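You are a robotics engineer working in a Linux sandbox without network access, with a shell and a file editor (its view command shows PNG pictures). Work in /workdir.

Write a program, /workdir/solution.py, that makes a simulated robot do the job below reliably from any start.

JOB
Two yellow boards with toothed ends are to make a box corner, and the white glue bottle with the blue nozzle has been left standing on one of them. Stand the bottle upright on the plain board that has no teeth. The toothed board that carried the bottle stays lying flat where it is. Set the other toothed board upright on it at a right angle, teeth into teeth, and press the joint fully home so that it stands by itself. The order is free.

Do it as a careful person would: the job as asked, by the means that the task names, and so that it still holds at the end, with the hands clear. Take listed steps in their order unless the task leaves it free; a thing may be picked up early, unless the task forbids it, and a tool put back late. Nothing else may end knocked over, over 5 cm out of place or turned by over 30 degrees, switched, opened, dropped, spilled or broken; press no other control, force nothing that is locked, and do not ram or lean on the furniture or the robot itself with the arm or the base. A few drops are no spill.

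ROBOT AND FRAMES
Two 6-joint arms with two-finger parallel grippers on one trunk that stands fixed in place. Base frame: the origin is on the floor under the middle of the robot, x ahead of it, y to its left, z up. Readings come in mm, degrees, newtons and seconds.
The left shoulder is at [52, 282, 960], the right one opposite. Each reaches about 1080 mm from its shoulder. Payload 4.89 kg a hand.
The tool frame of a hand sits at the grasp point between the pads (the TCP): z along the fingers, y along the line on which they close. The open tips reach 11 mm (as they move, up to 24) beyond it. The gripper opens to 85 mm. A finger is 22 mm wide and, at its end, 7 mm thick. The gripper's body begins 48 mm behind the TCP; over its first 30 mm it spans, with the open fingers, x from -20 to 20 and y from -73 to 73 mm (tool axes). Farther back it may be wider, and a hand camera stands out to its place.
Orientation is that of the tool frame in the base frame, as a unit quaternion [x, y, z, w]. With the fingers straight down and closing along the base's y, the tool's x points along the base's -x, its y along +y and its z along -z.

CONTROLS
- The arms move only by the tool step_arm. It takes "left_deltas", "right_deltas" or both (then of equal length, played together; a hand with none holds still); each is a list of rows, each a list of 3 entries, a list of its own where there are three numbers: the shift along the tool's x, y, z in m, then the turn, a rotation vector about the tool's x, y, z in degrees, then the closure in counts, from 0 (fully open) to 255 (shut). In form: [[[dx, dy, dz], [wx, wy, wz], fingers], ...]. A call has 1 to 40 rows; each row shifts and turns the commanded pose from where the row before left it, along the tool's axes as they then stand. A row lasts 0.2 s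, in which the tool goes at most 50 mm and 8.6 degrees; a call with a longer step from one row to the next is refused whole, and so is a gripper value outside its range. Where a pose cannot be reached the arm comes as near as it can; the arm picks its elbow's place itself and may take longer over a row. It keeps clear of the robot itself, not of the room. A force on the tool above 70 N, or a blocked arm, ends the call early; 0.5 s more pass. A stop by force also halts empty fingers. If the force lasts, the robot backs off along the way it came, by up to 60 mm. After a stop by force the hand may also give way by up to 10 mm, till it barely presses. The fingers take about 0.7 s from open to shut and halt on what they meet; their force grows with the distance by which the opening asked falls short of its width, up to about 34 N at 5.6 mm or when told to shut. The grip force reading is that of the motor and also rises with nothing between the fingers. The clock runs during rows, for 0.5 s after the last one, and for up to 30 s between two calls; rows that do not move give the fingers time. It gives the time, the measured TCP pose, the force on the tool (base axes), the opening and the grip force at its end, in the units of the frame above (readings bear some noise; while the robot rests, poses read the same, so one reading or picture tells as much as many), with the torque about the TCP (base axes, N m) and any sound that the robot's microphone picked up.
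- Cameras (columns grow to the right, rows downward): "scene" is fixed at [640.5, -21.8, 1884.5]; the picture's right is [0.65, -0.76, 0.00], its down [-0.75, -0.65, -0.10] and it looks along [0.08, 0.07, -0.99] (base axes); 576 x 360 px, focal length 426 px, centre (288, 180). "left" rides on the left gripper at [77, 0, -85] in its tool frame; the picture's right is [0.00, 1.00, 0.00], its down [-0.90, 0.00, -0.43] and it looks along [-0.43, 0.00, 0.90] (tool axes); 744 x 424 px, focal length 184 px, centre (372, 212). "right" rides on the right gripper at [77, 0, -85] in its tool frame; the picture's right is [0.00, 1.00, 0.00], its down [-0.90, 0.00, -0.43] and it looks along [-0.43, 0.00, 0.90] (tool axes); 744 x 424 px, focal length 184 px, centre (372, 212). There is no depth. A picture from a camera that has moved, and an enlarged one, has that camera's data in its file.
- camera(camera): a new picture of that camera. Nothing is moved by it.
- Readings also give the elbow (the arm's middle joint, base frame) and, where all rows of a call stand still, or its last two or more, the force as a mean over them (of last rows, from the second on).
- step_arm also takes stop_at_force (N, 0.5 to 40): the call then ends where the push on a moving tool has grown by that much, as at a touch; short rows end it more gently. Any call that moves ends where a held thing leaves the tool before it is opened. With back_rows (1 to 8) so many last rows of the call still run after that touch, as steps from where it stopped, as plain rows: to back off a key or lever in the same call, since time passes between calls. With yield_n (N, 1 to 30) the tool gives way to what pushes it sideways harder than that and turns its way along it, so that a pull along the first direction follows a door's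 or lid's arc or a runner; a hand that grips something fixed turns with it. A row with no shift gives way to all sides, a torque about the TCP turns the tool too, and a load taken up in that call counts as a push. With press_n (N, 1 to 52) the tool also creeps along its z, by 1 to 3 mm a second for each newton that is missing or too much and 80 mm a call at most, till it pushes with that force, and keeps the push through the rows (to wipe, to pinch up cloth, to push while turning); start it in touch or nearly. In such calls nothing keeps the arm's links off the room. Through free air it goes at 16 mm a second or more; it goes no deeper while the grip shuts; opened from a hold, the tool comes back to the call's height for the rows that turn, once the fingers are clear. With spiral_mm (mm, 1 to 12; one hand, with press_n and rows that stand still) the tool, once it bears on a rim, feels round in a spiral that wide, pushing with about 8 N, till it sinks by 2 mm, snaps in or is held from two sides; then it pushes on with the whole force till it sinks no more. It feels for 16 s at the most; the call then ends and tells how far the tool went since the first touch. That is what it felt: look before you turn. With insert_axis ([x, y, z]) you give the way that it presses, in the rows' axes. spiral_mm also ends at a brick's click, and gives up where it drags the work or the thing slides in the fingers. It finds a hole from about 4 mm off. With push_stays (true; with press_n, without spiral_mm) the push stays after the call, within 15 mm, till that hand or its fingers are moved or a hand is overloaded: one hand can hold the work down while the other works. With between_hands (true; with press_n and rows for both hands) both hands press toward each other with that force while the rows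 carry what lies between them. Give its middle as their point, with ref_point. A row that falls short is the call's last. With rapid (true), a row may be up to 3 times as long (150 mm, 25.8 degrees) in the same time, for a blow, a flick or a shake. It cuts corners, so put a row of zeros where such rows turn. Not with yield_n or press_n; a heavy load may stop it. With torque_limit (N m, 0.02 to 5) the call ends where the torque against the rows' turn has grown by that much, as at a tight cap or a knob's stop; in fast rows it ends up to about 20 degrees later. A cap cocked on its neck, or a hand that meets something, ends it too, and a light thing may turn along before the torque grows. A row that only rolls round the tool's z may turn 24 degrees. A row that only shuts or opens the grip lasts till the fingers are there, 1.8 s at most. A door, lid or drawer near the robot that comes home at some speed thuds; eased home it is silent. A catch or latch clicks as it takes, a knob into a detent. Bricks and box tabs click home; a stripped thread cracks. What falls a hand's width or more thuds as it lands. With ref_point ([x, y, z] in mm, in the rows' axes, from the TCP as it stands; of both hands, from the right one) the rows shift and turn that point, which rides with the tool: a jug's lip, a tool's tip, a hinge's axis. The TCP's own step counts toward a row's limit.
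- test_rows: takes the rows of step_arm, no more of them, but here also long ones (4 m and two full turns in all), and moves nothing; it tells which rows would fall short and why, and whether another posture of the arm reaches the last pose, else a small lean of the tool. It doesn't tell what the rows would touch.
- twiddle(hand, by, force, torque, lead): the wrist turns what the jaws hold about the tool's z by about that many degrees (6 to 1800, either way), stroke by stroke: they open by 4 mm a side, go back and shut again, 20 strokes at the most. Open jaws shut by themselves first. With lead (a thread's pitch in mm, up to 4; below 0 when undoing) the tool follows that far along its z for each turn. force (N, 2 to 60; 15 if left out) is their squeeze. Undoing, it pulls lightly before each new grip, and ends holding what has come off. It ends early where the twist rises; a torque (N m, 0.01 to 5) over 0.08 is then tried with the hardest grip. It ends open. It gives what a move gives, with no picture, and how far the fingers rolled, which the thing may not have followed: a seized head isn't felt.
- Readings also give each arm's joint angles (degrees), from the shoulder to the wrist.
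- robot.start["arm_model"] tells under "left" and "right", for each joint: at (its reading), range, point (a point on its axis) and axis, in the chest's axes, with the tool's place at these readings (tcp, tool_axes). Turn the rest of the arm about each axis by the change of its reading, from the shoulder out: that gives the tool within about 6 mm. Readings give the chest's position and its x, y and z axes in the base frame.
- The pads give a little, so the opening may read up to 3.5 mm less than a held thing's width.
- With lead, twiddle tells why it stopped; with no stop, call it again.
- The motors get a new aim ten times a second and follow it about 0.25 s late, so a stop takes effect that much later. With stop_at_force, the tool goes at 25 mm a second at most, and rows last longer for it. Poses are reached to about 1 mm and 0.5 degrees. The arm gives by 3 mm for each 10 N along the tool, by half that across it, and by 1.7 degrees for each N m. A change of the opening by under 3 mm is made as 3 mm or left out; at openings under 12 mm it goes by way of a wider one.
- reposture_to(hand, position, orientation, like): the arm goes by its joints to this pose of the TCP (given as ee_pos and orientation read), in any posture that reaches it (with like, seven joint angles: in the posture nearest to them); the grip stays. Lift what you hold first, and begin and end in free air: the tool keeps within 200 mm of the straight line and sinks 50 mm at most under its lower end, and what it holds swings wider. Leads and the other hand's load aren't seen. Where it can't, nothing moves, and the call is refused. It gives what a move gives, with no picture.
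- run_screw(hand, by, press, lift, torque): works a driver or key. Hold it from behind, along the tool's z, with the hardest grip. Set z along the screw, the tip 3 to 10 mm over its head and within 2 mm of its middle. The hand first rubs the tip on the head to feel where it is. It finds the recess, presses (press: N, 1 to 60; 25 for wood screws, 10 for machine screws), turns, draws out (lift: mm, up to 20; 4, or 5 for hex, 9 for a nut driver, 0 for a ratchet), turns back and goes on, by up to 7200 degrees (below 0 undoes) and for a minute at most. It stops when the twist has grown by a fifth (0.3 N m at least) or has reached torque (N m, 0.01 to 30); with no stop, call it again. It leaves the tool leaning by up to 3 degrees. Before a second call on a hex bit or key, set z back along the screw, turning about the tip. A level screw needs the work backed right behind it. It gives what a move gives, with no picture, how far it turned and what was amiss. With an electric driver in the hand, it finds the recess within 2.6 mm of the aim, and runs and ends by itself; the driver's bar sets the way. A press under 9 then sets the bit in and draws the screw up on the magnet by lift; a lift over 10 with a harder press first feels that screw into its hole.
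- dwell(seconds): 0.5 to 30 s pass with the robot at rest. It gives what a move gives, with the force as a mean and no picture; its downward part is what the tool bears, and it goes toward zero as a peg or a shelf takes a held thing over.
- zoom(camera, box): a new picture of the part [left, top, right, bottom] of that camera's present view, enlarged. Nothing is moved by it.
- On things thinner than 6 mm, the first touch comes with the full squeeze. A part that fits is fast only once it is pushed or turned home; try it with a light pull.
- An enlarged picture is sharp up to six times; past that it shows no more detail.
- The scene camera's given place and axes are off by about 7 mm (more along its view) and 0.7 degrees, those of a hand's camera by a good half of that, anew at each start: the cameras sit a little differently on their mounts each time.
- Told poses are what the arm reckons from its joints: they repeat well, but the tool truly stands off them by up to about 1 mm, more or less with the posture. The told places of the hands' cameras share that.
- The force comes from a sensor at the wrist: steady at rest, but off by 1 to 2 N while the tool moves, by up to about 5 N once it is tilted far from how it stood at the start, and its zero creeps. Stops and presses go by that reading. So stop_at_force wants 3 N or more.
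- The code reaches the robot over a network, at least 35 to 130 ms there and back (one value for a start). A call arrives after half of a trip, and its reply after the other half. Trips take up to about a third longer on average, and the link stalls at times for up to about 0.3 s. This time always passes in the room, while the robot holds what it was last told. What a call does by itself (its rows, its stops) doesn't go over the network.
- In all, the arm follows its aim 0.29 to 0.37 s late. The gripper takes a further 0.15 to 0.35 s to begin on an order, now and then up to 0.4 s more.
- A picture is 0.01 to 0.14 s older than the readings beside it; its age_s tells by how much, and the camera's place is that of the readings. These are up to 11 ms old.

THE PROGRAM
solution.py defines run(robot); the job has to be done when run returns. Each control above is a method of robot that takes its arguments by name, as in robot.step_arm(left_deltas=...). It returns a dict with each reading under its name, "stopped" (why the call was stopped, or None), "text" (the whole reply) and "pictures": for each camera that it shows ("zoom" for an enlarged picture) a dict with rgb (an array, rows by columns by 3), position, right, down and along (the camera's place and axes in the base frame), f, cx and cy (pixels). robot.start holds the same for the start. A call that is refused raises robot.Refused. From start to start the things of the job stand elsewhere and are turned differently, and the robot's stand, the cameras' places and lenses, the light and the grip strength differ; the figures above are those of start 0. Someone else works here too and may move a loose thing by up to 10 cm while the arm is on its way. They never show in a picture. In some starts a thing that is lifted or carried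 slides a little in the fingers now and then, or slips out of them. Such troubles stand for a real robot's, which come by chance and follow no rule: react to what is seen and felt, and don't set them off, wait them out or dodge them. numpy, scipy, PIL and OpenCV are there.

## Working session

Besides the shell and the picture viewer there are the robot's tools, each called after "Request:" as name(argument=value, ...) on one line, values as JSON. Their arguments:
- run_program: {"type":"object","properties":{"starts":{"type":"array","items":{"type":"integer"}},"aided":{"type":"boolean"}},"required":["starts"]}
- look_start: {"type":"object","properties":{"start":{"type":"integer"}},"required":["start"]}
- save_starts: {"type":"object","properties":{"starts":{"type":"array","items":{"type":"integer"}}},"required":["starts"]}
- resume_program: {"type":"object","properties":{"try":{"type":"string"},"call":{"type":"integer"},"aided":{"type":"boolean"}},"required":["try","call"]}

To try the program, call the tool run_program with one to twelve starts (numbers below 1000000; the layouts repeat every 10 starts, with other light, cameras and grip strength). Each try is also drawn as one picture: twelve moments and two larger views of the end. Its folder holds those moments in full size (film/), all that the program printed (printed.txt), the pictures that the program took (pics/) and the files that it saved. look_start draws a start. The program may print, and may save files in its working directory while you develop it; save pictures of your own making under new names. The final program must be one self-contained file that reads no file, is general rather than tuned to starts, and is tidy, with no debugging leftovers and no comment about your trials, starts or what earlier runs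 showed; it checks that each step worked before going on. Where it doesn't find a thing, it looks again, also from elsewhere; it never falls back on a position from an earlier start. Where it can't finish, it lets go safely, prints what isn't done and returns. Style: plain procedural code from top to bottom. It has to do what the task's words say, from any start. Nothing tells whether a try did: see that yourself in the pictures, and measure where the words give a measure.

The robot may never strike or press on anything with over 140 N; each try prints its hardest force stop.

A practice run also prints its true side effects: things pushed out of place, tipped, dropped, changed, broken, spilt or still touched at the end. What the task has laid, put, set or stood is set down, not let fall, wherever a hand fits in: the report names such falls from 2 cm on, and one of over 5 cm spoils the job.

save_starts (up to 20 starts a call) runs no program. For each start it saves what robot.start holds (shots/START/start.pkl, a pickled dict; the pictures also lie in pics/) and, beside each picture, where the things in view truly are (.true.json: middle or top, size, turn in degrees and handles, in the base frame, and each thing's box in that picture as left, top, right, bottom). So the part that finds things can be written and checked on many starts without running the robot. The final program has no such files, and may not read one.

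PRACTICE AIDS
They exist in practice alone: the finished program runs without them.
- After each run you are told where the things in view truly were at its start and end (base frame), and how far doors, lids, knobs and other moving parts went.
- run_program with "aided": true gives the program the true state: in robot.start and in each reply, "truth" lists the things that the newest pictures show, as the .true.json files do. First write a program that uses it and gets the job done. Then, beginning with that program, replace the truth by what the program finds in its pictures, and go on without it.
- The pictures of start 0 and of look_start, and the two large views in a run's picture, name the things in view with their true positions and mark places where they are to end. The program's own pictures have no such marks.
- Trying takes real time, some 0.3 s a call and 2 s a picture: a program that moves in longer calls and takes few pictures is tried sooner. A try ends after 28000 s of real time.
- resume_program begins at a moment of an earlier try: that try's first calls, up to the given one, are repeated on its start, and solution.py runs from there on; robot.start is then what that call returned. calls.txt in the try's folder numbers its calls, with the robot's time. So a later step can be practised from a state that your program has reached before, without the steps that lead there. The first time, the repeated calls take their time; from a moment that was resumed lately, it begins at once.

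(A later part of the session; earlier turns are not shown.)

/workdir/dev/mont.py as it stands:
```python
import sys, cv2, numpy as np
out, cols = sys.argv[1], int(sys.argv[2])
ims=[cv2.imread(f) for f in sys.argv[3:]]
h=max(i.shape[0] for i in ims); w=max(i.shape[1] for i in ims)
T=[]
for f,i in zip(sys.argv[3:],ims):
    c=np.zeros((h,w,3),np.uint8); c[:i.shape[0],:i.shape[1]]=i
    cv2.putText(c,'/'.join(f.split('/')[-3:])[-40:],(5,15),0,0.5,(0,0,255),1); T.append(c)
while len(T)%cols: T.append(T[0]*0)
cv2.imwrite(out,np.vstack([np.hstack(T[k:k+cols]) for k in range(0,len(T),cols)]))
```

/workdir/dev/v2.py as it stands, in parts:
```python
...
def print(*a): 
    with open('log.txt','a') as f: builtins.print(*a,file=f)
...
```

Request:
run_program(starts=[200,201,202,203,204,205,206,207,208,209,210,211])

```text
start 200: the program ran to its end; ended at 152 s after 126 calls; force stops 0; side effects: none; picture: runs/038_start200/film.png
truly, at the start (base frame, mm): glue bottle middle [710.0, 30.0, 976.0], turned -90.0 degrees; uncut blank middle [760.0, 303.0, 879.0], turned 12.0 degrees; yellow pine side board middle [697.0, -10.0, 879.0], turned -90.0 degrees; yellow pine end board middle [865.0, -233.0, 879.0], turned 90.0 degrees
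truly, at the end (base frame, mm): glue bottle middle [759.0, 299.0, 976.0], turned -70.0 degrees; uncut blank middle [760.0, 303.0, 879.0], turned 12.0 degrees; yellow pine side board middle [698.0, -10.0, 879.0], turned -90.0 degrees; yellow pine end board middle [698.0, -103.0, 973.0], turned -90.0 degrees

start 201: the program ran to its end; ended at 165 s after 128 calls; force stops 0; side effects: none; picture: runs/038_start201/film.png
truly, at the start (base frame, mm): glue bottle middle [710.0, -20.0, 976.0], turned -90.0 degrees; uncut blank middle [798.0, 259.0, 879.0], turned 178.0 degrees; yellow pine side board middle [697.0, -60.0, 879.0], turned -90.0 degrees
truly, at the end (base frame, mm): glue bottle middle [804.0, 258.0, 976.0], turned -74.0 degrees; uncut blank middle [798.0, 259.0, 879.0], turned 178.0 degrees; yellow pine side board middle [698.0, -60.0, 879.0], turned -90.0 degrees; yellow pine end board middle [698.0, -153.0, 973.0], turned -90.0 degrees

start 202: the program ran to its end; ended at 209 s after 164 calls; force stops 5, the hardest at 72 N; side effects: none; picture: runs/038_start202/film.png
truly, at the start (base frame, mm): glue bottle middle [760.0, 30.0, 976.0], turned -90.0 degrees; uncut blank middle [809.0, 482.0, 879.0], turned -72.0 degrees; yellow pine side board middle [747.0, -10.0, 879.0], turned -90.0 degrees
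truly, at the end (base frame, mm): glue bottle middle [813.0, 483.0, 976.0], turned -57.0 degrees; uncut blank middle [809.0, 482.0, 879.0], turned -72.0 degrees; yellow pine side board middle [747.0, -10.0, 879.0], turned -90.0 degrees; yellow pine end board middle [915.0, -233.0, 879.0], turned 90.0 degrees
Not done: the toothed boards are not joined.

start 203: the program ran to its end; ended at 150 s after 124 calls; force stops 0; side effects: none; picture: runs/038_start203/film.png
truly, at the start (base frame, mm): glue bottle middle [710.0, 30.0, 976.0], turned -90.0 degrees; uncut blank middle [762.0, 277.0, 879.0], turned -152.0 degrees; yellow pine side board middle [697.0, -10.0, 879.0], turned -90.0 degrees; yellow pine end board middle [865.0, -233.0, 879.0], turned 90.0 degrees
truly, at the end (base frame, mm): glue bottle middle [765.0, 277.0, 976.0], turned -72.0 degrees; uncut blank middle [762.0, 277.0, 879.0], turned -152.0 degrees; yellow pine side board middle [698.0, -10.0, 879.0], turned -90.0 degrees; yellow pine end board middle [698.0, -103.0, 973.0], turned -90.0 degrees

start 204: the program ran to its end; ended at 158 s after 126 calls; force stops 0; side effects: none; picture: runs/038_start204/film.png
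truly, at the start (base frame, mm): glue bottle middle [660.0, -20.0, 976.0], turned -90.0 degrees; uncut blank middle [744.0, 406.0, 879.0], turned -60.0 degrees; yellow pine side board middle [647.0, -60.0, 879.0], turned -90.0 degrees; yellow pine end board middle [815.0, -283.0, 879.0], turned 90.0 degrees
truly, at the end (base frame, mm): glue bottle middle [751.0, 405.0, 976.0], turned -62.0 degrees; uncut blank middle [744.0, 406.0, 879.0], turned -60.0 degrees; yellow pine side board middle [647.0, -60.0, 879.0], turned -90.0 degrees; yellow pine end board middle [647.0, -153.0, 973.0], turned -90.0 degrees

start 205: the program ran to its end; ended at 155 s after 123 calls; force stops 0; side effects: none; picture: runs/038_start205/film.png
truly, at the start (base frame, mm): glue bottle middle [710.0, -20.0, 976.0], turned -90.0 degrees; uncut blank middle [745.0, 256.0, 879.0], turned 89.0 degrees; yellow pine side board middle [697.0, -60.0, 879.0], turned -90.0 degrees; yellow pine end board middle [865.0, -283.0, 879.0], turned 90.0 degrees
truly, at the end (base frame, mm): glue bottle middle [751.0, 248.0, 976.0], turned -74.0 degrees; uncut blank middle [745.0, 256.0, 879.0], turned 89.0 degrees; yellow pine side board middle [697.0, -60.0, 879.0], turned -90.0 degrees; yellow pine end board middle [697.0, -153.0, 973.0], turned -90.0 degrees

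start 206: the program ran to its end; ended at 142 s after 116 calls; force stops 0; side effects: none; picture: runs/038_start206/film.png
truly, at the start (base frame, mm): glue bottle middle [760.0, 80.0, 976.0], turned -90.0 degrees; uncut blank middle [863.0, 329.0, 879.0], turned 109.0 degrees; yellow pine side board middle [747.0, 40.0, 879.0], turned -90.0 degrees
truly, at the end (base frame, mm): glue bottle middle [864.0, 331.0, 976.0], turned -69.0 degrees; uncut blank middle [863.0, 329.0, 879.0], turned 109.0 degrees; yellow pine side board middle [748.0, 40.0, 879.0], turned -90.0 degrees; yellow pine end board middle [748.0, -53.0, 973.0], turned -90.0 degrees

start 207: the program ran to its end; ended at 146 s after 118 calls; force stops 0; side effects: none; picture: runs/038_start207/film.png
truly, at the start (base frame, mm): glue bottle middle [710.0, 30.0, 976.0], turned -90.0 degrees; uncut blank middle [854.0, 377.0, 879.0], turned 51.0 degrees; yellow pine side board middle [697.0, -10.0, 879.0], turned -90.0 degrees
truly, at the end (base frame, mm): glue bottle middle [855.0, 378.0, 976.0], turned -66.0 degrees; uncut blank middle [854.0, 377.0, 879.0], turned 51.0 degrees; yellow pine side board middle [698.0, -10.0, 879.0], turned -90.0 degrees; yellow pine end board middle [698.0, -103.0, 973.0], turned -90.0 degrees

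start 208: the program ran to its end; ended at 148 s after 113 calls; force stops 0; side effects: none; picture: runs/038_start208/film.png
truly, at the start (base frame, mm): glue bottle middle [760.0, 80.0, 976.0], turned -90.0 degrees; uncut blank middle [822.0, 318.0, 879.0], turned 52.0 degrees; yellow pine side board middle [747.0, 40.0, 879.0], turned -90.0 degrees
truly, at the end (base frame, mm): glue bottle middle [828.0, 312.0, 976.0], turned -69.0 degrees; uncut blank middle [822.0, 318.0, 879.0], turned 52.0 degrees; yellow pine side board middle [748.0, 40.0, 879.0], turned -90.0 degrees; yellow pine end board middle [748.0, -53.0, 973.0], turned -90.0 degrees

start 209: the program ran to its end; ended at 195 s after 156 calls; force stops 0; side effects: none; picture: runs/038_start209/film.png
truly, at the start (base frame, mm): glue bottle middle [710.0, 30.0, 976.0], turned -90.0 degrees; uncut blank middle [761.0, 308.0, 879.0], turned -148.0 degrees; yellow pine side board middle [697.0, -10.0, 879.0], turned -90.0 degrees
truly, at the end (base frame, mm): glue bottle middle [765.0, 305.0, 976.0], turned -70.0 degrees; uncut blank middle [761.0, 308.0, 879.0], turned -148.0 degrees; yellow pine side board middle [698.0, -9.0, 879.0], turned -90.0 degrees; yellow pine end board middle [698.0, -103.0, 973.0], turned -90.0 degrees

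start 210: the program ran to its end; ended at 153 s after 122 calls; force stops 0; side effects: none; picture: runs/038_start210/film.png
truly, at the start (base frame, mm): glue bottle middle [710.0, 30.0, 976.0], turned -90.0 degrees; uncut blank middle [760.0, 303.0, 879.0], turned 12.0 degrees; yellow pine side board middle [697.0, -10.0, 879.0], turned -90.0 degrees
truly, at the end (base frame, mm): glue bottle middle [757.0, 298.0, 976.0], turned -70.0 degrees; uncut blank middle [760.0, 303.0, 879.0], turned 12.0 degrees; yellow pine side board middle [698.0, -10.0, 879.0], turned -90.0 degrees; yellow pine end board middle [698.0, -103.0, 973.0], turned -90.0 degrees

start 211: the program ran to its end; ended at 154 s after 114 calls; force stops 0; side effects: none; picture: runs/038_start211/film.png
truly, at the start (base frame, mm): glue bottle middle [710.0, -20.0, 976.0], turned -90.0 degrees; uncut blank middle [798.0, 259.0, 879.0], turned 179.0 degrees; yellow pine side board middle [697.0, -60.0, 879.0], turned -90.0 degrees; yellow pine end board middle [865.0, -283.0, 879.0], turned 90.0 degrees
truly, at the end (base frame, mm): glue bottle middle [800.0, 250.0, 976.0], turned -74.0 degrees; uncut blank middle [798.0, 259.0, 879.0], turned 179.0 degrees; yellow pine side board middle [698.0, -59.0, 879.0], turned -90.0 degrees; yellow pine end board middle [699.0, -152.0, 973.0], turned -90.0 degrees
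```

```bash
cd /workdir; awk '$1>60' runs/038_start202/log.txt | cut -c1-230 | head -70; grep -n -i "stop" runs/038_start202/calls.txt | head
```

```text
  65.1 move left [600.4, 219.6, 1229.6] off [0.4, -0.4, -0.4] [0.11, 0.21, 0.02] F [0.1, 0.3, 0.6] w 85.3 
  65.1 plain left [812.05, 483.81, 879.23] -> [810.1, 483.81, 879.26] 107.67 0.92
  65.1 survey [810.1, 483.81, 879.23] [818.09, 487.32, 885.1]
  66.4 move right [620.5, -250.1, 1200.1] off [0.5, -0.1, 0.1] [0.05, -0.07, -0.22] F [0.1, -1.1, 0.4] w 85.3 
  66.4 sight right loose 0.88 0.88 [748.11, -101.5, 877.71] est [748.01, -101.59, 877.76] -90.02 1.0 mount [-1.61, 0.74, -4.8, 0.48, -0.21, -0.13]
  70.3 move left [747.2, 67.7, 1220.5] off [0.08, 0.27, 1.25] [0.03, -0.41, 0.08] F [0.4, 0.6, 0.2] w 85.3 
  70.3 sight left flat 0.98 0.88 [749.53, -102.28, 879.03] est [748.26, -102.56, 879.04] -90.02 1.0 mount [0.47, -0.78, 2.11, 0.19, -0.25, -0.0]
  73.0 move left [747.3, -25.0, 1028.0] off [-0.99, -0.44, -1.04] [0.03, 0.05, -0.08] F [0.1, 0.2, -0.1] w 85.3 
  73.0 sight left flat 0.93 0.77 [748.17, -102.91, 879.06] est [748.24, -102.56, 879.09] -90.02 1.0 mount [0.52, -1.03, 2.04, 0.16, -0.25, -0.0]
  77.6 move right [748.9, -26.2, 1092.3] off [-19.26, -35.94, 64.39] [2.17, -11.01, 21.03] F [-1.5, -1.6, -0.5] w 50.5 stopped in row 19 (right hand): the force on the tool passed its limit at 70 N (the readings are from after th
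  77.6 sight right loose 0.29 0.18 [744.87, -104.66, 878.39] est [748.09, -102.72, 877.91] -90.04 1.0 mount [-2.62, 0.87, -4.9, 0.48, -0.23, -0.12]
  78.8 move right [748.1, -27.0, 1094.7] off [-0.8, -0.8, 2.4] [-0.59, 0.39, -0.63] F [0.0, -1.2, -0.4] w 50.5 
  80.0 move right [749.1, -27.2, 1133.4] off [-3.22, -2.1, -45.22] [0.09, -0.41, 0.08] F [0.1, -1.0, -0.2] w 50.0 
  83.7 move right [620.1, -249.4, 1200.8] off [0.1, 0.6, 0.8] [-0.05, 0.04, 0.22] F [0.2, -0.4, 0.8] w 50.5 
  84.8 move right [621.0, -250.4, 1199.7] off [1.0, -0.4, -0.3] [-0.05, 0.04, 0.22] F [-0.1, -0.2, 0.8] w 50.5 
  84.8 sight right loose 0.86 0.77 [748.16, -102.52, 878.17] est [748.08, -102.64, 878.06] -90.04 1.0 mount [-2.59, 1.03, -4.88, 0.5, -0.23, -0.12]
  87.4 move left [747.0, 68.5, 1218.9] off [-1.3, 1.06, -0.19] [-0.23, -0.15, 0.07] F [0.3, 0.1, -0.2] w 85.3 
  87.4 sight left flat 0.97 0.86 [748.15, -102.2, 879.02] est [748.22, -102.51, 879.06] -90.02 1.0 mount [0.53, -1.02, 2.1, 0.16, -0.25, -0.01]
  90.1 move left [748.4, -24.2, 1029.3] off [0.16, 0.31, 0.24] [0.1, 0.18, 0.04] F [0.1, 0.1, -0.1] w 85.3 
  90.1 sight left flat 0.93 0.75 [748.31, -102.6, 878.94] est [748.23, -102.48, 879.06] -90.02 1.0 mount [0.51, -1.11, 2.07, 0.14, -0.25, -0.0]
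  94.9 move right [768.1, -4.3, 1081.8] off [-0.15, -14.14, 53.74] [6.31, -10.83, 18.02] F [-1.7, -1.9, 0.0] w 50.5 stopped in row 20 (right hand): the force on the tool passed its limit at 70 N (the readings are from after th
  94.9 sight right loose 0.22 0.22 [744.55, -104.43, 876.62] est [748.17, -102.62, 878.06] -90.04 1.0 mount [-2.57, 1.08, -4.81, 0.5, -0.23, -0.12]
  96.0 move right [763.3, -7.3, 1080.6] off [-4.8, -3.0, -1.2] [-1.99, 1.51, -1.26] F [0.3, -1.3, 0.4] w 50.5 
  96.8 move right [763.6, -8.6, 1089.2] off [-6.03, 0.09, -89.39] [0.08, -0.08, -0.01] F [-0.3, -1.0, -0.6] w 50.0 
 100.5 move right [618.5, -249.0, 1200.5] off [-1.5, 1.0, 0.5] [-0.17, -0.29, -0.27] F [0.6, -0.7, 0.3] w 50.5 
 101.6 move right [620.2, -250.1, 1200.5] off [0.2, -0.1, 0.5] [0.05, 0.04, -0.22] F [0.5, 0.3, 0.2] w 50.5 
 101.6 sight right loose 0.91 0.78 [747.92, -102.69, 878.14] est [748.08, -102.65, 878.09] -90.03 1.0 mount [-2.56, 1.11, -4.81, 0.5, -0.23, -0.13]
 104.3 move left [747.8, 67.6, 1218.4] off [-0.48, 0.08, -0.66] [-0.13, 0.26, 0.02] F [0.3, 0.7, -0.2] w 85.3 
 104.3 sight left flat 0.99 0.88 [748.35, -102.12, 878.8] est [748.24, -102.44, 879.03] -90.02 1.0 mount [0.5, -1.16, 2.07, 0.13, -0.25, 0.0]
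 106.9 move left [749.5, -24.1, 1029.2] off [1.23, 0.34, 0.17] [-0.08, -0.2, -0.08] F [0.0, 0.5, 0.2] w 85.3 
 106.9 sight left flat 0.96 0.71 [748.04, -102.69, 878.96] est [748.23, -102.44, 879.03] -90.02 1.0 mount [0.55, -1.23, 2.05, 0.12, -0.26, -0.0]
 111.3 move right [755.7, -11.3, 1097.2] off [-12.47, -21.12, 69.04] [5.3, -12.09, 19.56] F [1.9, 3.1, -0.4] w 50.5 stopped in row 18 (left hand): the force on the tool passed its limit at 70 N (the readings are from after the
 111.3 sight right loose 0.26 0.22 [745.04, -107.76, 873.78] est [748.1, -102.64, 878.16] -90.04 1.0 mount [-2.55, 1.17, -4.84, 0.5, -0.24, -0.12]
 112.5 move right [759.9, -12.7, 1092.4] off [4.2, -1.4, -4.8] [-0.7, 1.32, -1.5] F [-8.4, -10.0, 3.0] w 50.5 
 113.5 move right [760.4, -12.9, 1094.3] off [-4.15, 1.45, -84.26] [-0.08, 0.08, 0.0] F [-7.7, -9.8, 1.5] w 50.5 
 117.1 move right [616.6, -245.8, 1206.6] off [-3.4, 4.2, 6.6] [-2.01, 0.99, -0.45] F [0.7, 0.1, 0.5] w 50.5 
 118.2 move right [620.0, -250.3, 1200.2] off [0.0, -0.3, 0.2] [0.25, 0.18, -0.06] F [0.1, -0.3, 0.7] w 50.5 
 118.2 sight right loose 0.9 0.79 [748.05, -102.45, 878.16] est [748.08, -102.59, 878.17] -90.03 1.0 mount [-2.56, 1.2, -4.84, 0.51, -0.23, -0.12]
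 120.7 move left [748.1, 68.0, 1218.7] off [-0.19, 0.44, -0.33] [-0.08, 0.2, 0.13] F [0.3, 0.0, -0.2] w 85.3 
 120.7 sight left flat 0.98 0.86 [748.29, -102.38, 879.18] est [748.23, -102.44, 879.04] -90.02 1.0 mount [0.56, -1.21, 2.07, 0.12, -0.26, -0.01]
 123.3 move left [748.6, -24.5, 1029.3] off [0.34, -0.06, 0.26] [0.03, -0.26, 0.01] F [0.1, 0.9, 0.3] w 85.3 
 123.3 sight left flat 0.93 0.75 [748.25, -102.8, 878.96] est [748.24, -102.44, 879.04] -90.02 1.0 mount [0.55, -1.27, 2.04, 0.12, -0.26, -0.0]
 128.0 move right [768.2, -3.0, 1082.7] off [0.05, -12.87, 54.53] [5.71, -10.61, 18.83] F [-2.0, -1.8, -0.5] w 50.0 stopped in row 20 (right hand): the force on the tool passed its limit at 70 N (the readings are from after th
 128.0 sight right loose 0.24 0.08 [744.61, -104.91, 878.42] est [748.09, -102.59, 878.17] -90.03 1.0 mount [-2.57, 1.21, -4.83, 0.51, -0.23, -0.12]
 129.1 move right [763.5, -5.8, 1081.0] off [-4.7, -2.8, -1.7] [-1.43, 1.24, -1.21] F [0.3, -0.5, 0.2] w 50.0 
 130.0 move right [763.0, -6.8, 1089.9] off [-6.67, 0.17, -88.67] [0.08, -0.24, -0.01] F [-0.1, -0.7, -0.8] w 50.5 
 133.7 move right [619.9, -250.3, 1200.1] off [-0.1, -0.3, 0.1] [0.16, 0.18, -0.2] F [-0.2, 0.3, 0.8] w 50.5 
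 134.8 move right [619.9, -250.2, 1200.0] off [-0.1, -0.2, 0.0] [-0.32, -0.18, 0.4] F [0.1, -0.2, 0.6] w 50.5 
 134.8 sight right loose 0.9 0.78 [748.24, -102.38, 878.33] est [748.11, -102.55, 878.2] -90.03 1.0 mount [-2.56, 1.21, -4.84, 0.51, -0.23, -0.12]
 137.4 move left [748.9, 67.4, 1218.9] off [0.61, -0.16, -0.15] [0.03, 0.05, -0.08] F [0.5, -0.2, -0.7] w 85.3 
 137.4 sight left flat 0.97 0.86 [748.32, -102.62, 879.03] est [748.24, -102.46, 879.05] -90.02 1.0 mount [0.57, -1.23, 2.05, 0.12, -0.26, -0.01]
 140.1 move left [747.9, -24.3, 1028.9] off [-0.36, 0.16, -0.15] [0.03, 0.05, -0.09] F [0.0, 0.7, 0.0] w 85.3 
 140.1 sight left flat 0.94 0.74 [748.17, -102.87, 878.92] est [748.24, -102.46, 879.05] -90.02 1.0 mount [0.58, -1.28, 2.03, 0.12, -0.26, -0.01]
 145.4 move right [780.0, -0.2, 1083.8] off [11.85, -10.12, 55.57] [7.24, -12.67, 19.21] F [-0.8, -1.4, -1.7] w 50.0 stopped in row 19 (right hand): the arm was blocked (hand on the other arm); the commanded pose is now the mea
 145.4 sight right loose 0.21 0.21 [738.44, -105.34, 870.94] est [748.09, -102.55, 878.23] -90.03 1.0 mount [-2.57, 1.22, -4.86, 0.51, -0.23, -0.12]
 146.5 move right [773.5, -2.8, 1083.2] off [-6.5, -2.6, -0.6] [-1.98, 1.5, -1.27] F [0.3, -1.2, -0.2] w 50.5 
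 147.4 move right [772.3, -4.2, 1091.0] off [-5.76, 1.01, -87.57] [0.16, -0.16, -0.01] F [-0.2, -1.0, -0.9] w 50.5 
 151.1 move right [619.5, -249.5, 1200.9] off [-0.5, 0.5, 0.9] [0.05, -0.07, -0.22] F [0.3, -0.2, 0.6] w 50.5 
 152.2 move right [620.2, -250.0, 1199.6] off [0.2, 0.0, -0.4] [-0.05, 0.04, 0.22] F [0.2, 0.2, 1.0] w 50.5 
 152.2 sight right loose 0.9 0.66 [748.28, -102.49, 878.43] est [748.12, -102.54, 878.26] -90.03 1.0 mount [-2.56, 1.22, -4.87, 0.51, -0.23, -0.12]
 154.9 move left [748.1, 68.1, 1219.2] off [-0.19, 0.56, 0.15] [-0.15, -0.23, 0.09] F [-0.3, 0.2, -0.4] w 85.3 
 154.9 sight left flat 0.96 0.84 [748.06, -102.5, 879.13] est [748.23, -102.46, 879.05] -90.02 1.0 mount [0.56, -1.27, 2.03, 0.12, -0.26, -0.0]
 157.6 move left [747.5, -24.1, 1029.1] off [-0.75, 0.36, 0.05] [0.03, 0.05, -0.08] F [0.2, 0.3, -0.1] w 85.3 
 157.6 sight left flat 0.94 0.74 [748.25, -103.11, 878.81] est [748.23, -102.47, 879.05] -90.02 1.0 mount [0.56, -1.31, 2.0, 0.11, -0.26, -0.0]
 162.3 move right [760.7, -7.2, 1078.8] off [-7.46, -17.14, 50.54] [5.3, -8.27, 15.82] F [-35.9, -20.3, 29.2] w 50.5 
 162.3 sight right loose 0.09 0.08 [747.0, -102.66, 882.79] est [748.1, -102.53, 878.26] -90.03 1.0 mount [-2.55, 1.2, -4.88, 0.51, -0.23, -0.12]
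 163.4 move right [760.0, -7.2, 1079.6] off [-0.7, 0.0, 0.8] [-0.01, -0.16, -0.09] F [-36.1, -20.1, 28.9] w 50.5 
 165.0 move right [772.1, -11.4, 1068.7] off [4.96, -1.89, -109.88] [1.4, 1.73, -3.22] F [-0.1, -1.0, -0.6] w 50.0 stopped in row 2 (right hand): the arm was blocked (hand on the other arm); the commanded pose is now the meas
 168.9 move right [617.9, -250.0, 1205.3] off [-2.1, 0.0, 5.3] [-1.08, -0.18, 0.11] F [0.2, -0.1, -0.2] w 50.5 
 170.0 move right [619.8, -250.0, 1199.5] off [-0.2, 0.0, -0.5] [0.22, 0.18, 0.05] F [-0.6, 0.0, 0.8] w 50.0 
```

View /workdir/runs/038_start202/film.png

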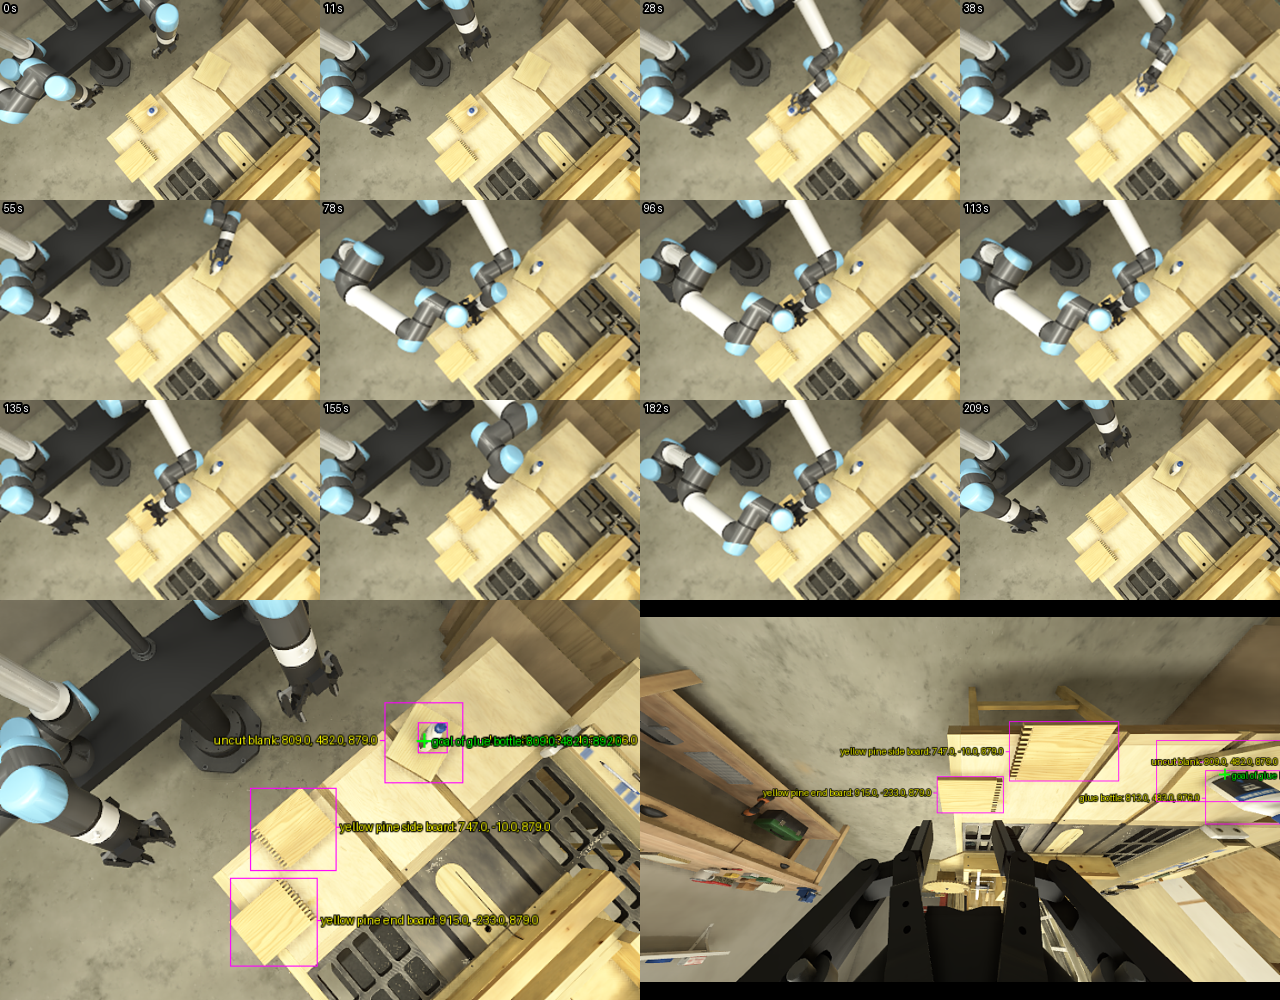

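```bash
cd /workdir; head -14 runs/038_start202/log.txt | cut -c1-230; ls runs/038_start202/pics | grep png | head -12; python3 dev/mont.py m.png 2 $(ls runs/038_start202/pics/*.png | sed -n 4,11p)
```

```text
   1.9 move right [620.0, -249.6, 1199.9] off [0.0, 0.4, -0.1] [0.06, -0.07, 0.25] F [0.6, 0.5, 0.4] w 85.3 
   3.6 move left [600.2, 220.4, 1230.5] off [0.2, 0.4, 0.5] [-0.04, 0.21, 0.22] F [-0.1, 0.5, 0.1] w 85.3 
   3.6 first spot [762.55, 29.15, 889.75]
   3.6 search left flat 0.56 [740.0, -100.0, 880.48] 0.86 [749.58, -101.4, 879.96] -89.82 1.0
   3.6 sight right flat 0.84 0.6 [754.23, -98.11, 876.9] est [749.77, -100.75, 877.28] -89.86 1.0 mount [-1.53, 0.6, -2.88, 0.38, -0.08, -0.17]
   3.6 sight scene flat 0.83 0.83 [742.38, -98.87, 867.38] est [743.35, -100.16, 867.74] -90.64 -1.0 mount [0.01, -0.06, 0.08, -0.09, -0.02, 0.0]
   6.6 move right [620.0, -249.7, 1199.9] off [0.0, 0.3, -0.1] [0.05, -0.07, -0.22] F [0.3, 0.1, 0.1] w 85.3 
   6.6 search right loose 0.52 [770.0, -98.0, 867.74] 0.86 [749.72, -100.41, 877.12] -89.87 1.0
   6.6 sight scene loose 0.82 0.82 [743.3, -100.15, 867.46] est [743.75, -100.76, 867.72] -90.64 -1.0 mount [0.03, -0.12, 0.13, -0.13, -0.03, 0.01]
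   9.6 move left [599.8, 219.6, 1229.3] off [-0.2, -0.4, -0.7] [-0.02, 0.21, 0.11] F [-0.5, 0.7, 0.4] w 85.3 
   9.6 plain left [816.0, 492.0, 867.66] -> [816.07, 488.16, 868.77] 107.82 0.7
   9.6 plain left [926.0, -238.0, 867.66] -> [926.55, -240.06, 866.05] 90.13 0.61
   9.6 plain scene [812.0, 484.0, 867.66] -> [812.05, 483.81, 868.41] 107.02 1.0
   9.6 survey [812.05, 483.81, 867.66] [776.45, 20.85, 873.59]
000_left.png
000_right.png
000_scene.png
003_left.png
004_zoom.png
005_zoom.png
006_zoom.png
009_right.png
010_zoom.png
011_zoom.png
013_left.png
014_zoom.png
```

View /workdir/m.png

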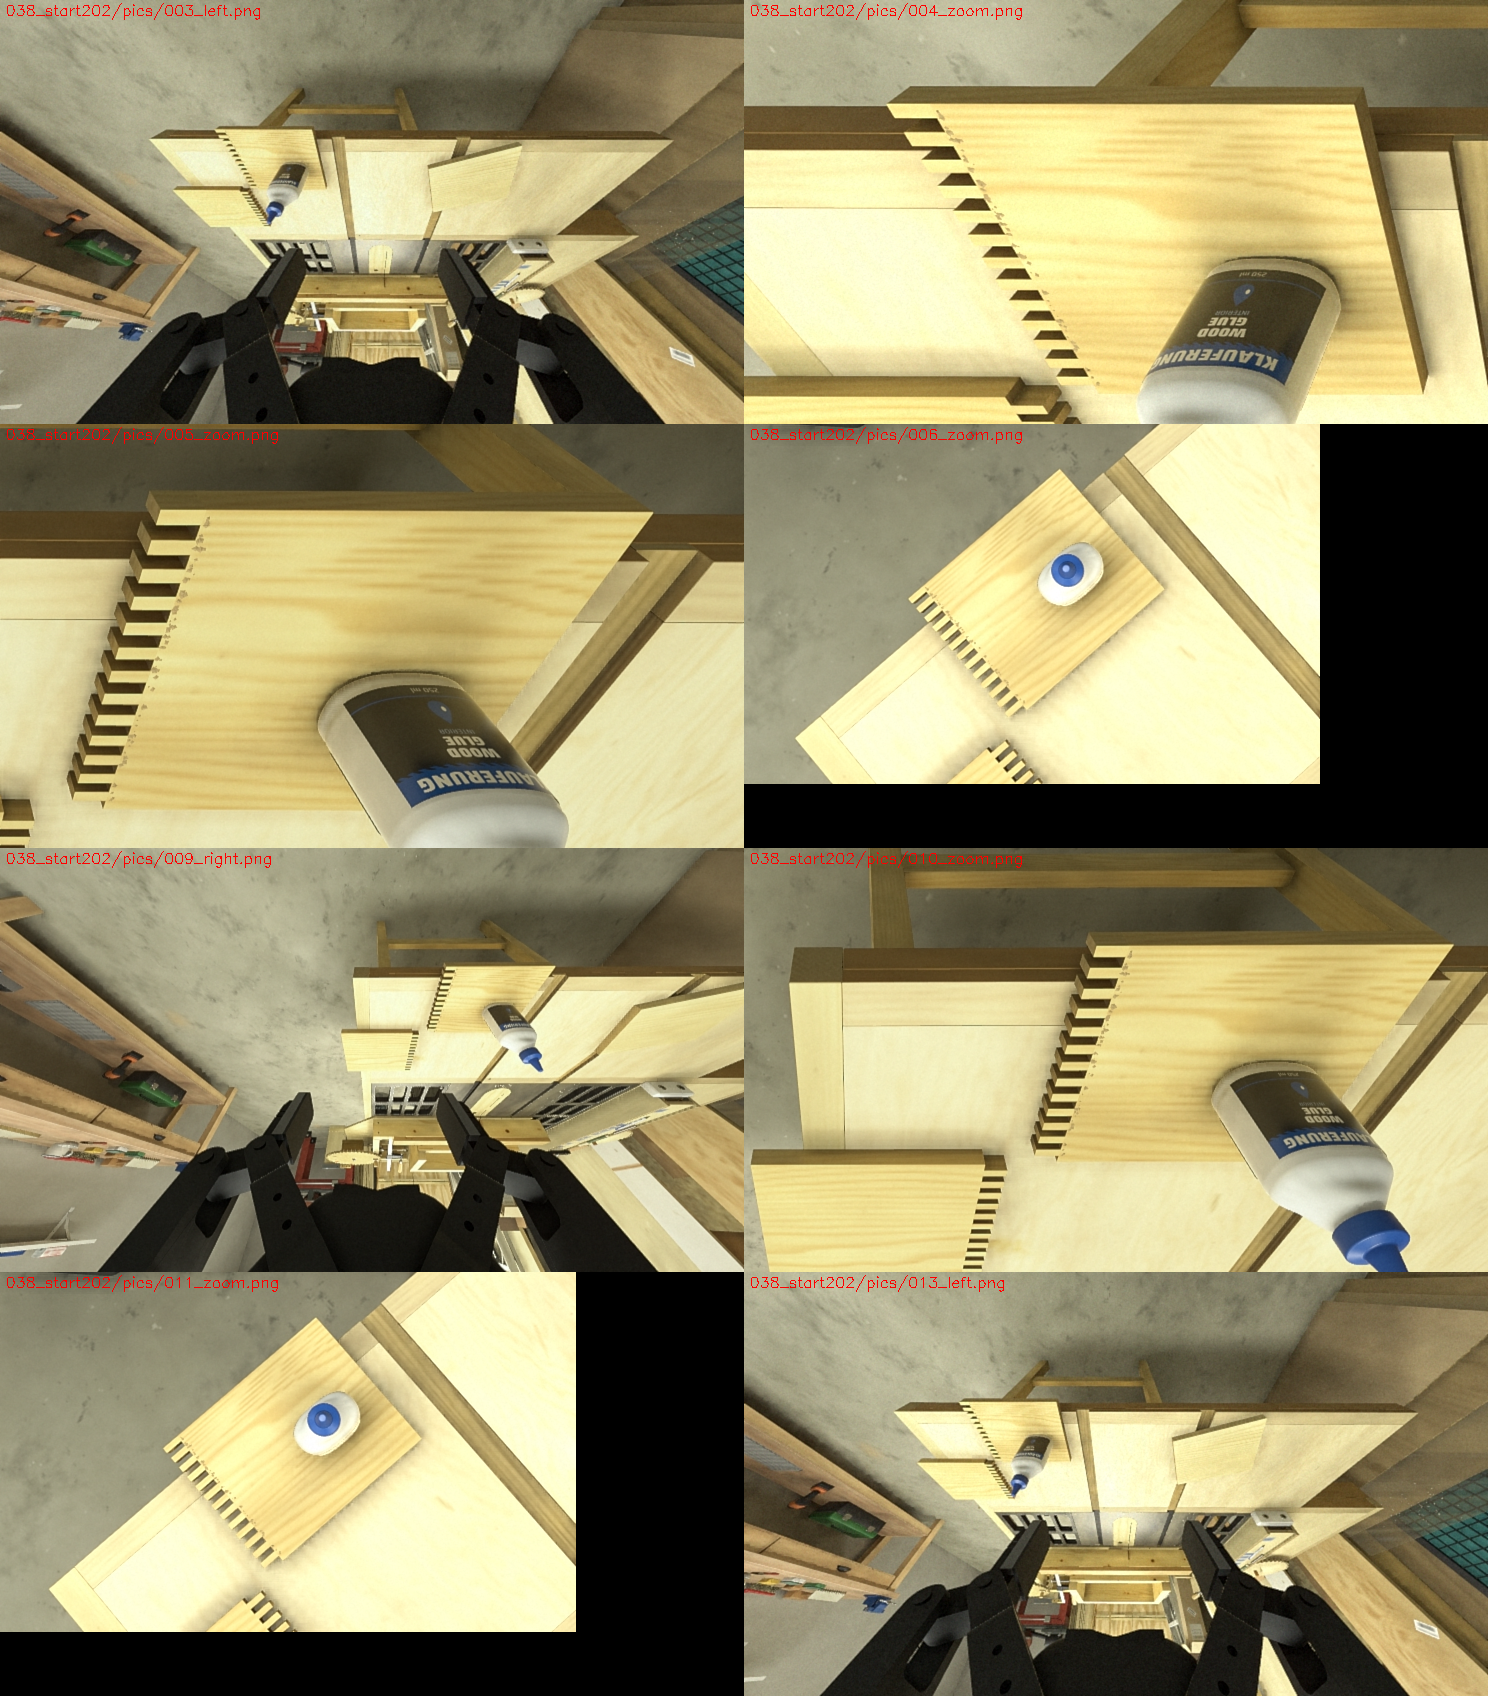

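```bash
cd /workdir; python3 - <<'E'
import glob,collections
# how often did a sighting choose the turned-over hypothesis, per camera; margins
C=collections.Counter(); M=collections.defaultdict(list)
for f in glob.glob('runs/03[1-8]_start*/log.txt'):
    for l in open(f):
        w=l.split()
        if len(w)>5 and w[1]=='sight':
            C[w[2],w[3],'all']+=1
            s,o=float(w[4]),float(w[5])
            flipped=' -1.0 mount' in l
            if flipped: C[w[2],w[3],'flipped']+=1; print(f[5:-8],l[:110].rstrip())
            M[w[2],w[3]].append(s-o)
        if len(w)>5 and w[1]=='search' and l.rstrip().endswith('-1.0'): print(f[5:-8],l.rstrip())
print(C)
import numpy as np
for k,v in M.items(): print(k,np.percentile(v,[0,1,5,50]).round(2))
E
```

```text
038_start202    3.6 sight scene flat 0.83 0.83 [742.38, -98.87, 867.38] est [743.35, -100.16, 867.74] -90.64 -1.0 mount [0.
038_start202    6.6 sight scene loose 0.82 0.82 [743.3, -100.15, 867.46] est [743.75, -100.76, 867.72] -90.64 -1.0 mount [0
035_start101    7.1 search right loose 0.5 [866.0, -190.0, 875.82] 0.89 [863.76, -189.95, 875.9] 90.22 -1.0
035_start101    7.1 sight scene loose 0.87 0.91 [864.26, -189.01, 877.83] est [863.87, -189.44, 876.32] 90.29 -1.0 mount [-
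033_start77    3.9 sight scene flat 0.86 0.86 [698.76, -103.84, 872.54] est [698.31, -104.08, 872.56] -90.57 -1.0 mount [-
034_start81    7.0 search right loose 0.51 [866.0, -190.0, 875.79] 0.86 [864.71, -189.95, 875.84] 89.87 -1.0
037_start4    6.9 search right loose 0.59 [814.0, -188.0, 879.71] 0.91 [812.38, -188.54, 880.27] 90.04 -1.0
031_start63   65.1 sight right loose 0.98 0.98 [867.09, -138.44, 878.54] est [867.08, -138.45, 878.59] 89.89 -1.0 mount [-
035_start159    6.9 search right loose 0.39 [872.0, -142.0, 875.03] 0.81 [872.1, -142.07, 872.47] 89.91 -1.0
038_start209    7.6 sight scene loose 0.93 0.93 [865.56, -142.08, 877.74] est [865.69, -142.01, 878.22] 89.77 -1.0 mount [2
033_start73    4.0 sight scene flat 0.93 0.93 [694.49, -102.22, 882.4] est [696.44, -105.48, 882.4] -89.21 -1.0 mount [0.0
Counter({('left', 'flat', 'all'): 341, ('right', 'loose', 'all'): 266, ('right', 'flat', 'all'): 78, ('scene', 'flat', 'all'): 78, ('scene', 'loose', 'all'): 74, ('scene', 'flat', 'flipped'): 3, ('scene', 'loose', 'flipped'): 3, ('right', 'loose', 'flipped'): 1})
('right', 'flat') [0.05 0.06 0.09 0.18]
('scene', 'flat') [0.   0.   0.   0.13]
('scene', 'loose') [-0.04 -0.03 -0.02  0.12]
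('left', 'flat') [0.   0.05 0.1  0.17]
('right', 'loose') [-0.01 -0.01  0.    0.08]
```

```bash
cd /workdir; for r in 031_start63 035_start101 034_start81 035_start159 038_start209; do echo $r; grep -E "(sight|search) right loose|leftview" runs/$r/log.txt | cut -c1-125; done; python3 - <<'E'
import glob,collections,numpy as np
M=collections.defaultdict(list)
for f in glob.glob('/workdir/runs/03[1-8]_start*/log.txt'):
    if '202' in f: continue
    k=0
    for l in open(f):
        w=l.split()
        if len(w)>5 and w[1:4]==['sight','right','loose']:
            M[k].append((float(w[4]),float(w[4])-float(w[5]))); k+=1
for k in range(4): v=np.array(M[k]); print(k,len(v),np.percentile(v[:,0],[0,5,50]).round(2),np.percentile(v[:,1],[0,2,5,20,50]).round(2))
E
```

```text
031_start63
   7.2 search right loose 0.59 [864.0, -142.0, 876.84] 0.96 [862.76, -141.8, 875.8] 89.82 1.0
  54.6 sight right loose 0.94 0.83 [865.72, -141.03, 877.51] est [865.55, -141.02, 877.4] 89.86 1.0 mount [-1.86, 5.24, -0.67
  65.1 sight right loose 0.98 0.98 [867.09, -138.44, 878.54] est [867.08, -138.45, 878.59] 89.89 -1.0 mount [-2.37, 5.43, -0.
  68.8 sight right loose 0.94 0.94 [865.78, -140.7, 878.61] est [865.78, -140.72, 878.65] 89.87 1.0 mount [-2.34, 5.58, -0.2,
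  73.3 sight right loose 0.97 0.72 [865.7, -138.26, 875.94] est [865.56, -138.98, 877.86] 89.88 1.0 mount [-0.64, 5.55, -0.49
  82.3 leftview [0.42, -1.89, 0.36] 0.97
035_start101
   7.1 search right loose 0.5 [866.0, -190.0, 875.82] 0.89 [863.76, -189.95, 875.9] 90.22 -1.0
  55.0 sight right loose 0.89 0.89 [865.0, -188.99, 877.95] est [864.99, -189.07, 877.83] 90.11 1.0 mount [1.72, 4.04, 2.72, 
  65.3 sight right loose 0.99 0.99 [862.72, -189.57, 877.63] est [864.12, -190.21, 877.75] 90.0 1.0 mount [0.84, 3.67, 2.65, 
  69.1 sight right loose 0.94 0.82 [863.79, -190.38, 878.64] est [863.83, -190.27, 878.12] 90.02 1.0 mount [1.19, 3.57, 2.44,
  73.4 sight right loose 0.94 0.89 [864.64, -190.67, 878.47] est [863.97, -190.57, 878.31] 89.96 1.0 mount [1.24, 3.4, 2.19, 
  82.5 leftview [0.63, 0.88, -0.07] 0.97
034_start81
   7.0 search right loose 0.51 [866.0, -190.0, 875.79] 0.86 [864.71, -189.95, 875.84] 89.87 -1.0
  55.8 sight right loose 0.92 0.85 [864.53, -190.71, 877.89] est [864.12, -190.45, 878.07] 89.9 1.0 mount [-3.17, 2.48, 3.23,
  66.1 sight right loose 0.99 0.99 [864.86, -191.3, 879.95] est [864.54, -190.44, 879.26] 89.94 1.0 mount [-2.94, 3.12, 3.21,
  69.9 sight right loose 0.93 0.82 [864.47, -190.02, 878.61] est [864.66, -190.25, 878.98] 89.93 1.0 mount [-3.23, 3.36, 3.48
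  74.4 sight right loose 0.94 0.9 [864.76, -190.33, 878.37] est [864.67, -190.25, 878.78] 89.88 1.0 mount [-2.99, 3.24, 3.54,
  83.4 leftview [-0.51, -0.28, 0.1] 0.97
035_start159
   6.9 search right loose 0.39 [872.0, -142.0, 875.03] 0.81 [872.1, -142.07, 872.47] 89.91 -1.0
  57.0 sight right loose 0.86 0.8 [864.86, -141.78, 877.85] est [864.97, -141.55, 877.86] 89.91 1.0 mount [-3.48, 0.92, 0.19,
  67.0 sight right loose 0.96 0.96 [865.69, -140.13, 880.07] est [864.74, -140.29, 879.74] 90.02 1.0 mount [-3.39, 1.0, -0.62
  70.9 sight right loose 0.89 0.77 [864.11, -140.2, 879.91] est [864.64, -140.25, 879.68] 90.0 1.0 mount [-3.31, 0.86, -0.49,
  75.4 sight right loose 0.89 0.86 [865.28, -141.64, 878.57] est [864.9, -140.67, 878.97] 89.93 1.0 mount [-3.22, -0.0, -0.26
  84.6 leftview [0.04, -0.47, 0.43] 0.9
038_start209
   7.6 search right loose 0.46 [868.0, -142.0, 879.38] 0.92 [866.24, -142.41, 879.13] 89.86 1.0
  59.8 sight right loose 0.92 0.92 [865.87, -140.71, 878.1] est [865.84, -140.71, 878.05] 89.98 1.0 mount [-3.54, 1.04, -0.29
  70.2 sight right loose 0.96 0.96 [867.25, -139.87, 879.38] est [866.31, -139.69, 879.04] 90.06 1.0 mount [-3.44, 1.24, -0.3
  74.0 sight right loose 0.9 0.81 [865.01, -140.35, 879.12] est [865.92, -139.8, 878.79] 89.98 1.0 mount [-2.77, 1.05, -0.26,
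  78.6 sight right loose 0.89 0.86 [865.62, -139.78, 877.7] est [865.9, -139.65, 878.35] 89.96 1.0 mount [-2.42, 0.84, -0.03,
  87.7 leftview [-0.66, -1.24, 0.84] 0.96
0 62 [0.83 0.87 0.94] [0.   0.   0.06 0.07 0.09]
1 62 [0.73 0.93 0.99] [-0.01 -0.01 -0.01  0.    0.  ]
2 62 [0.8  0.9  0.96] [0.   0.07 0.1  0.12 0.13]
3 62 [0.81 0.89 0.95] [0.   0.02 0.03 0.05 0.06]
```

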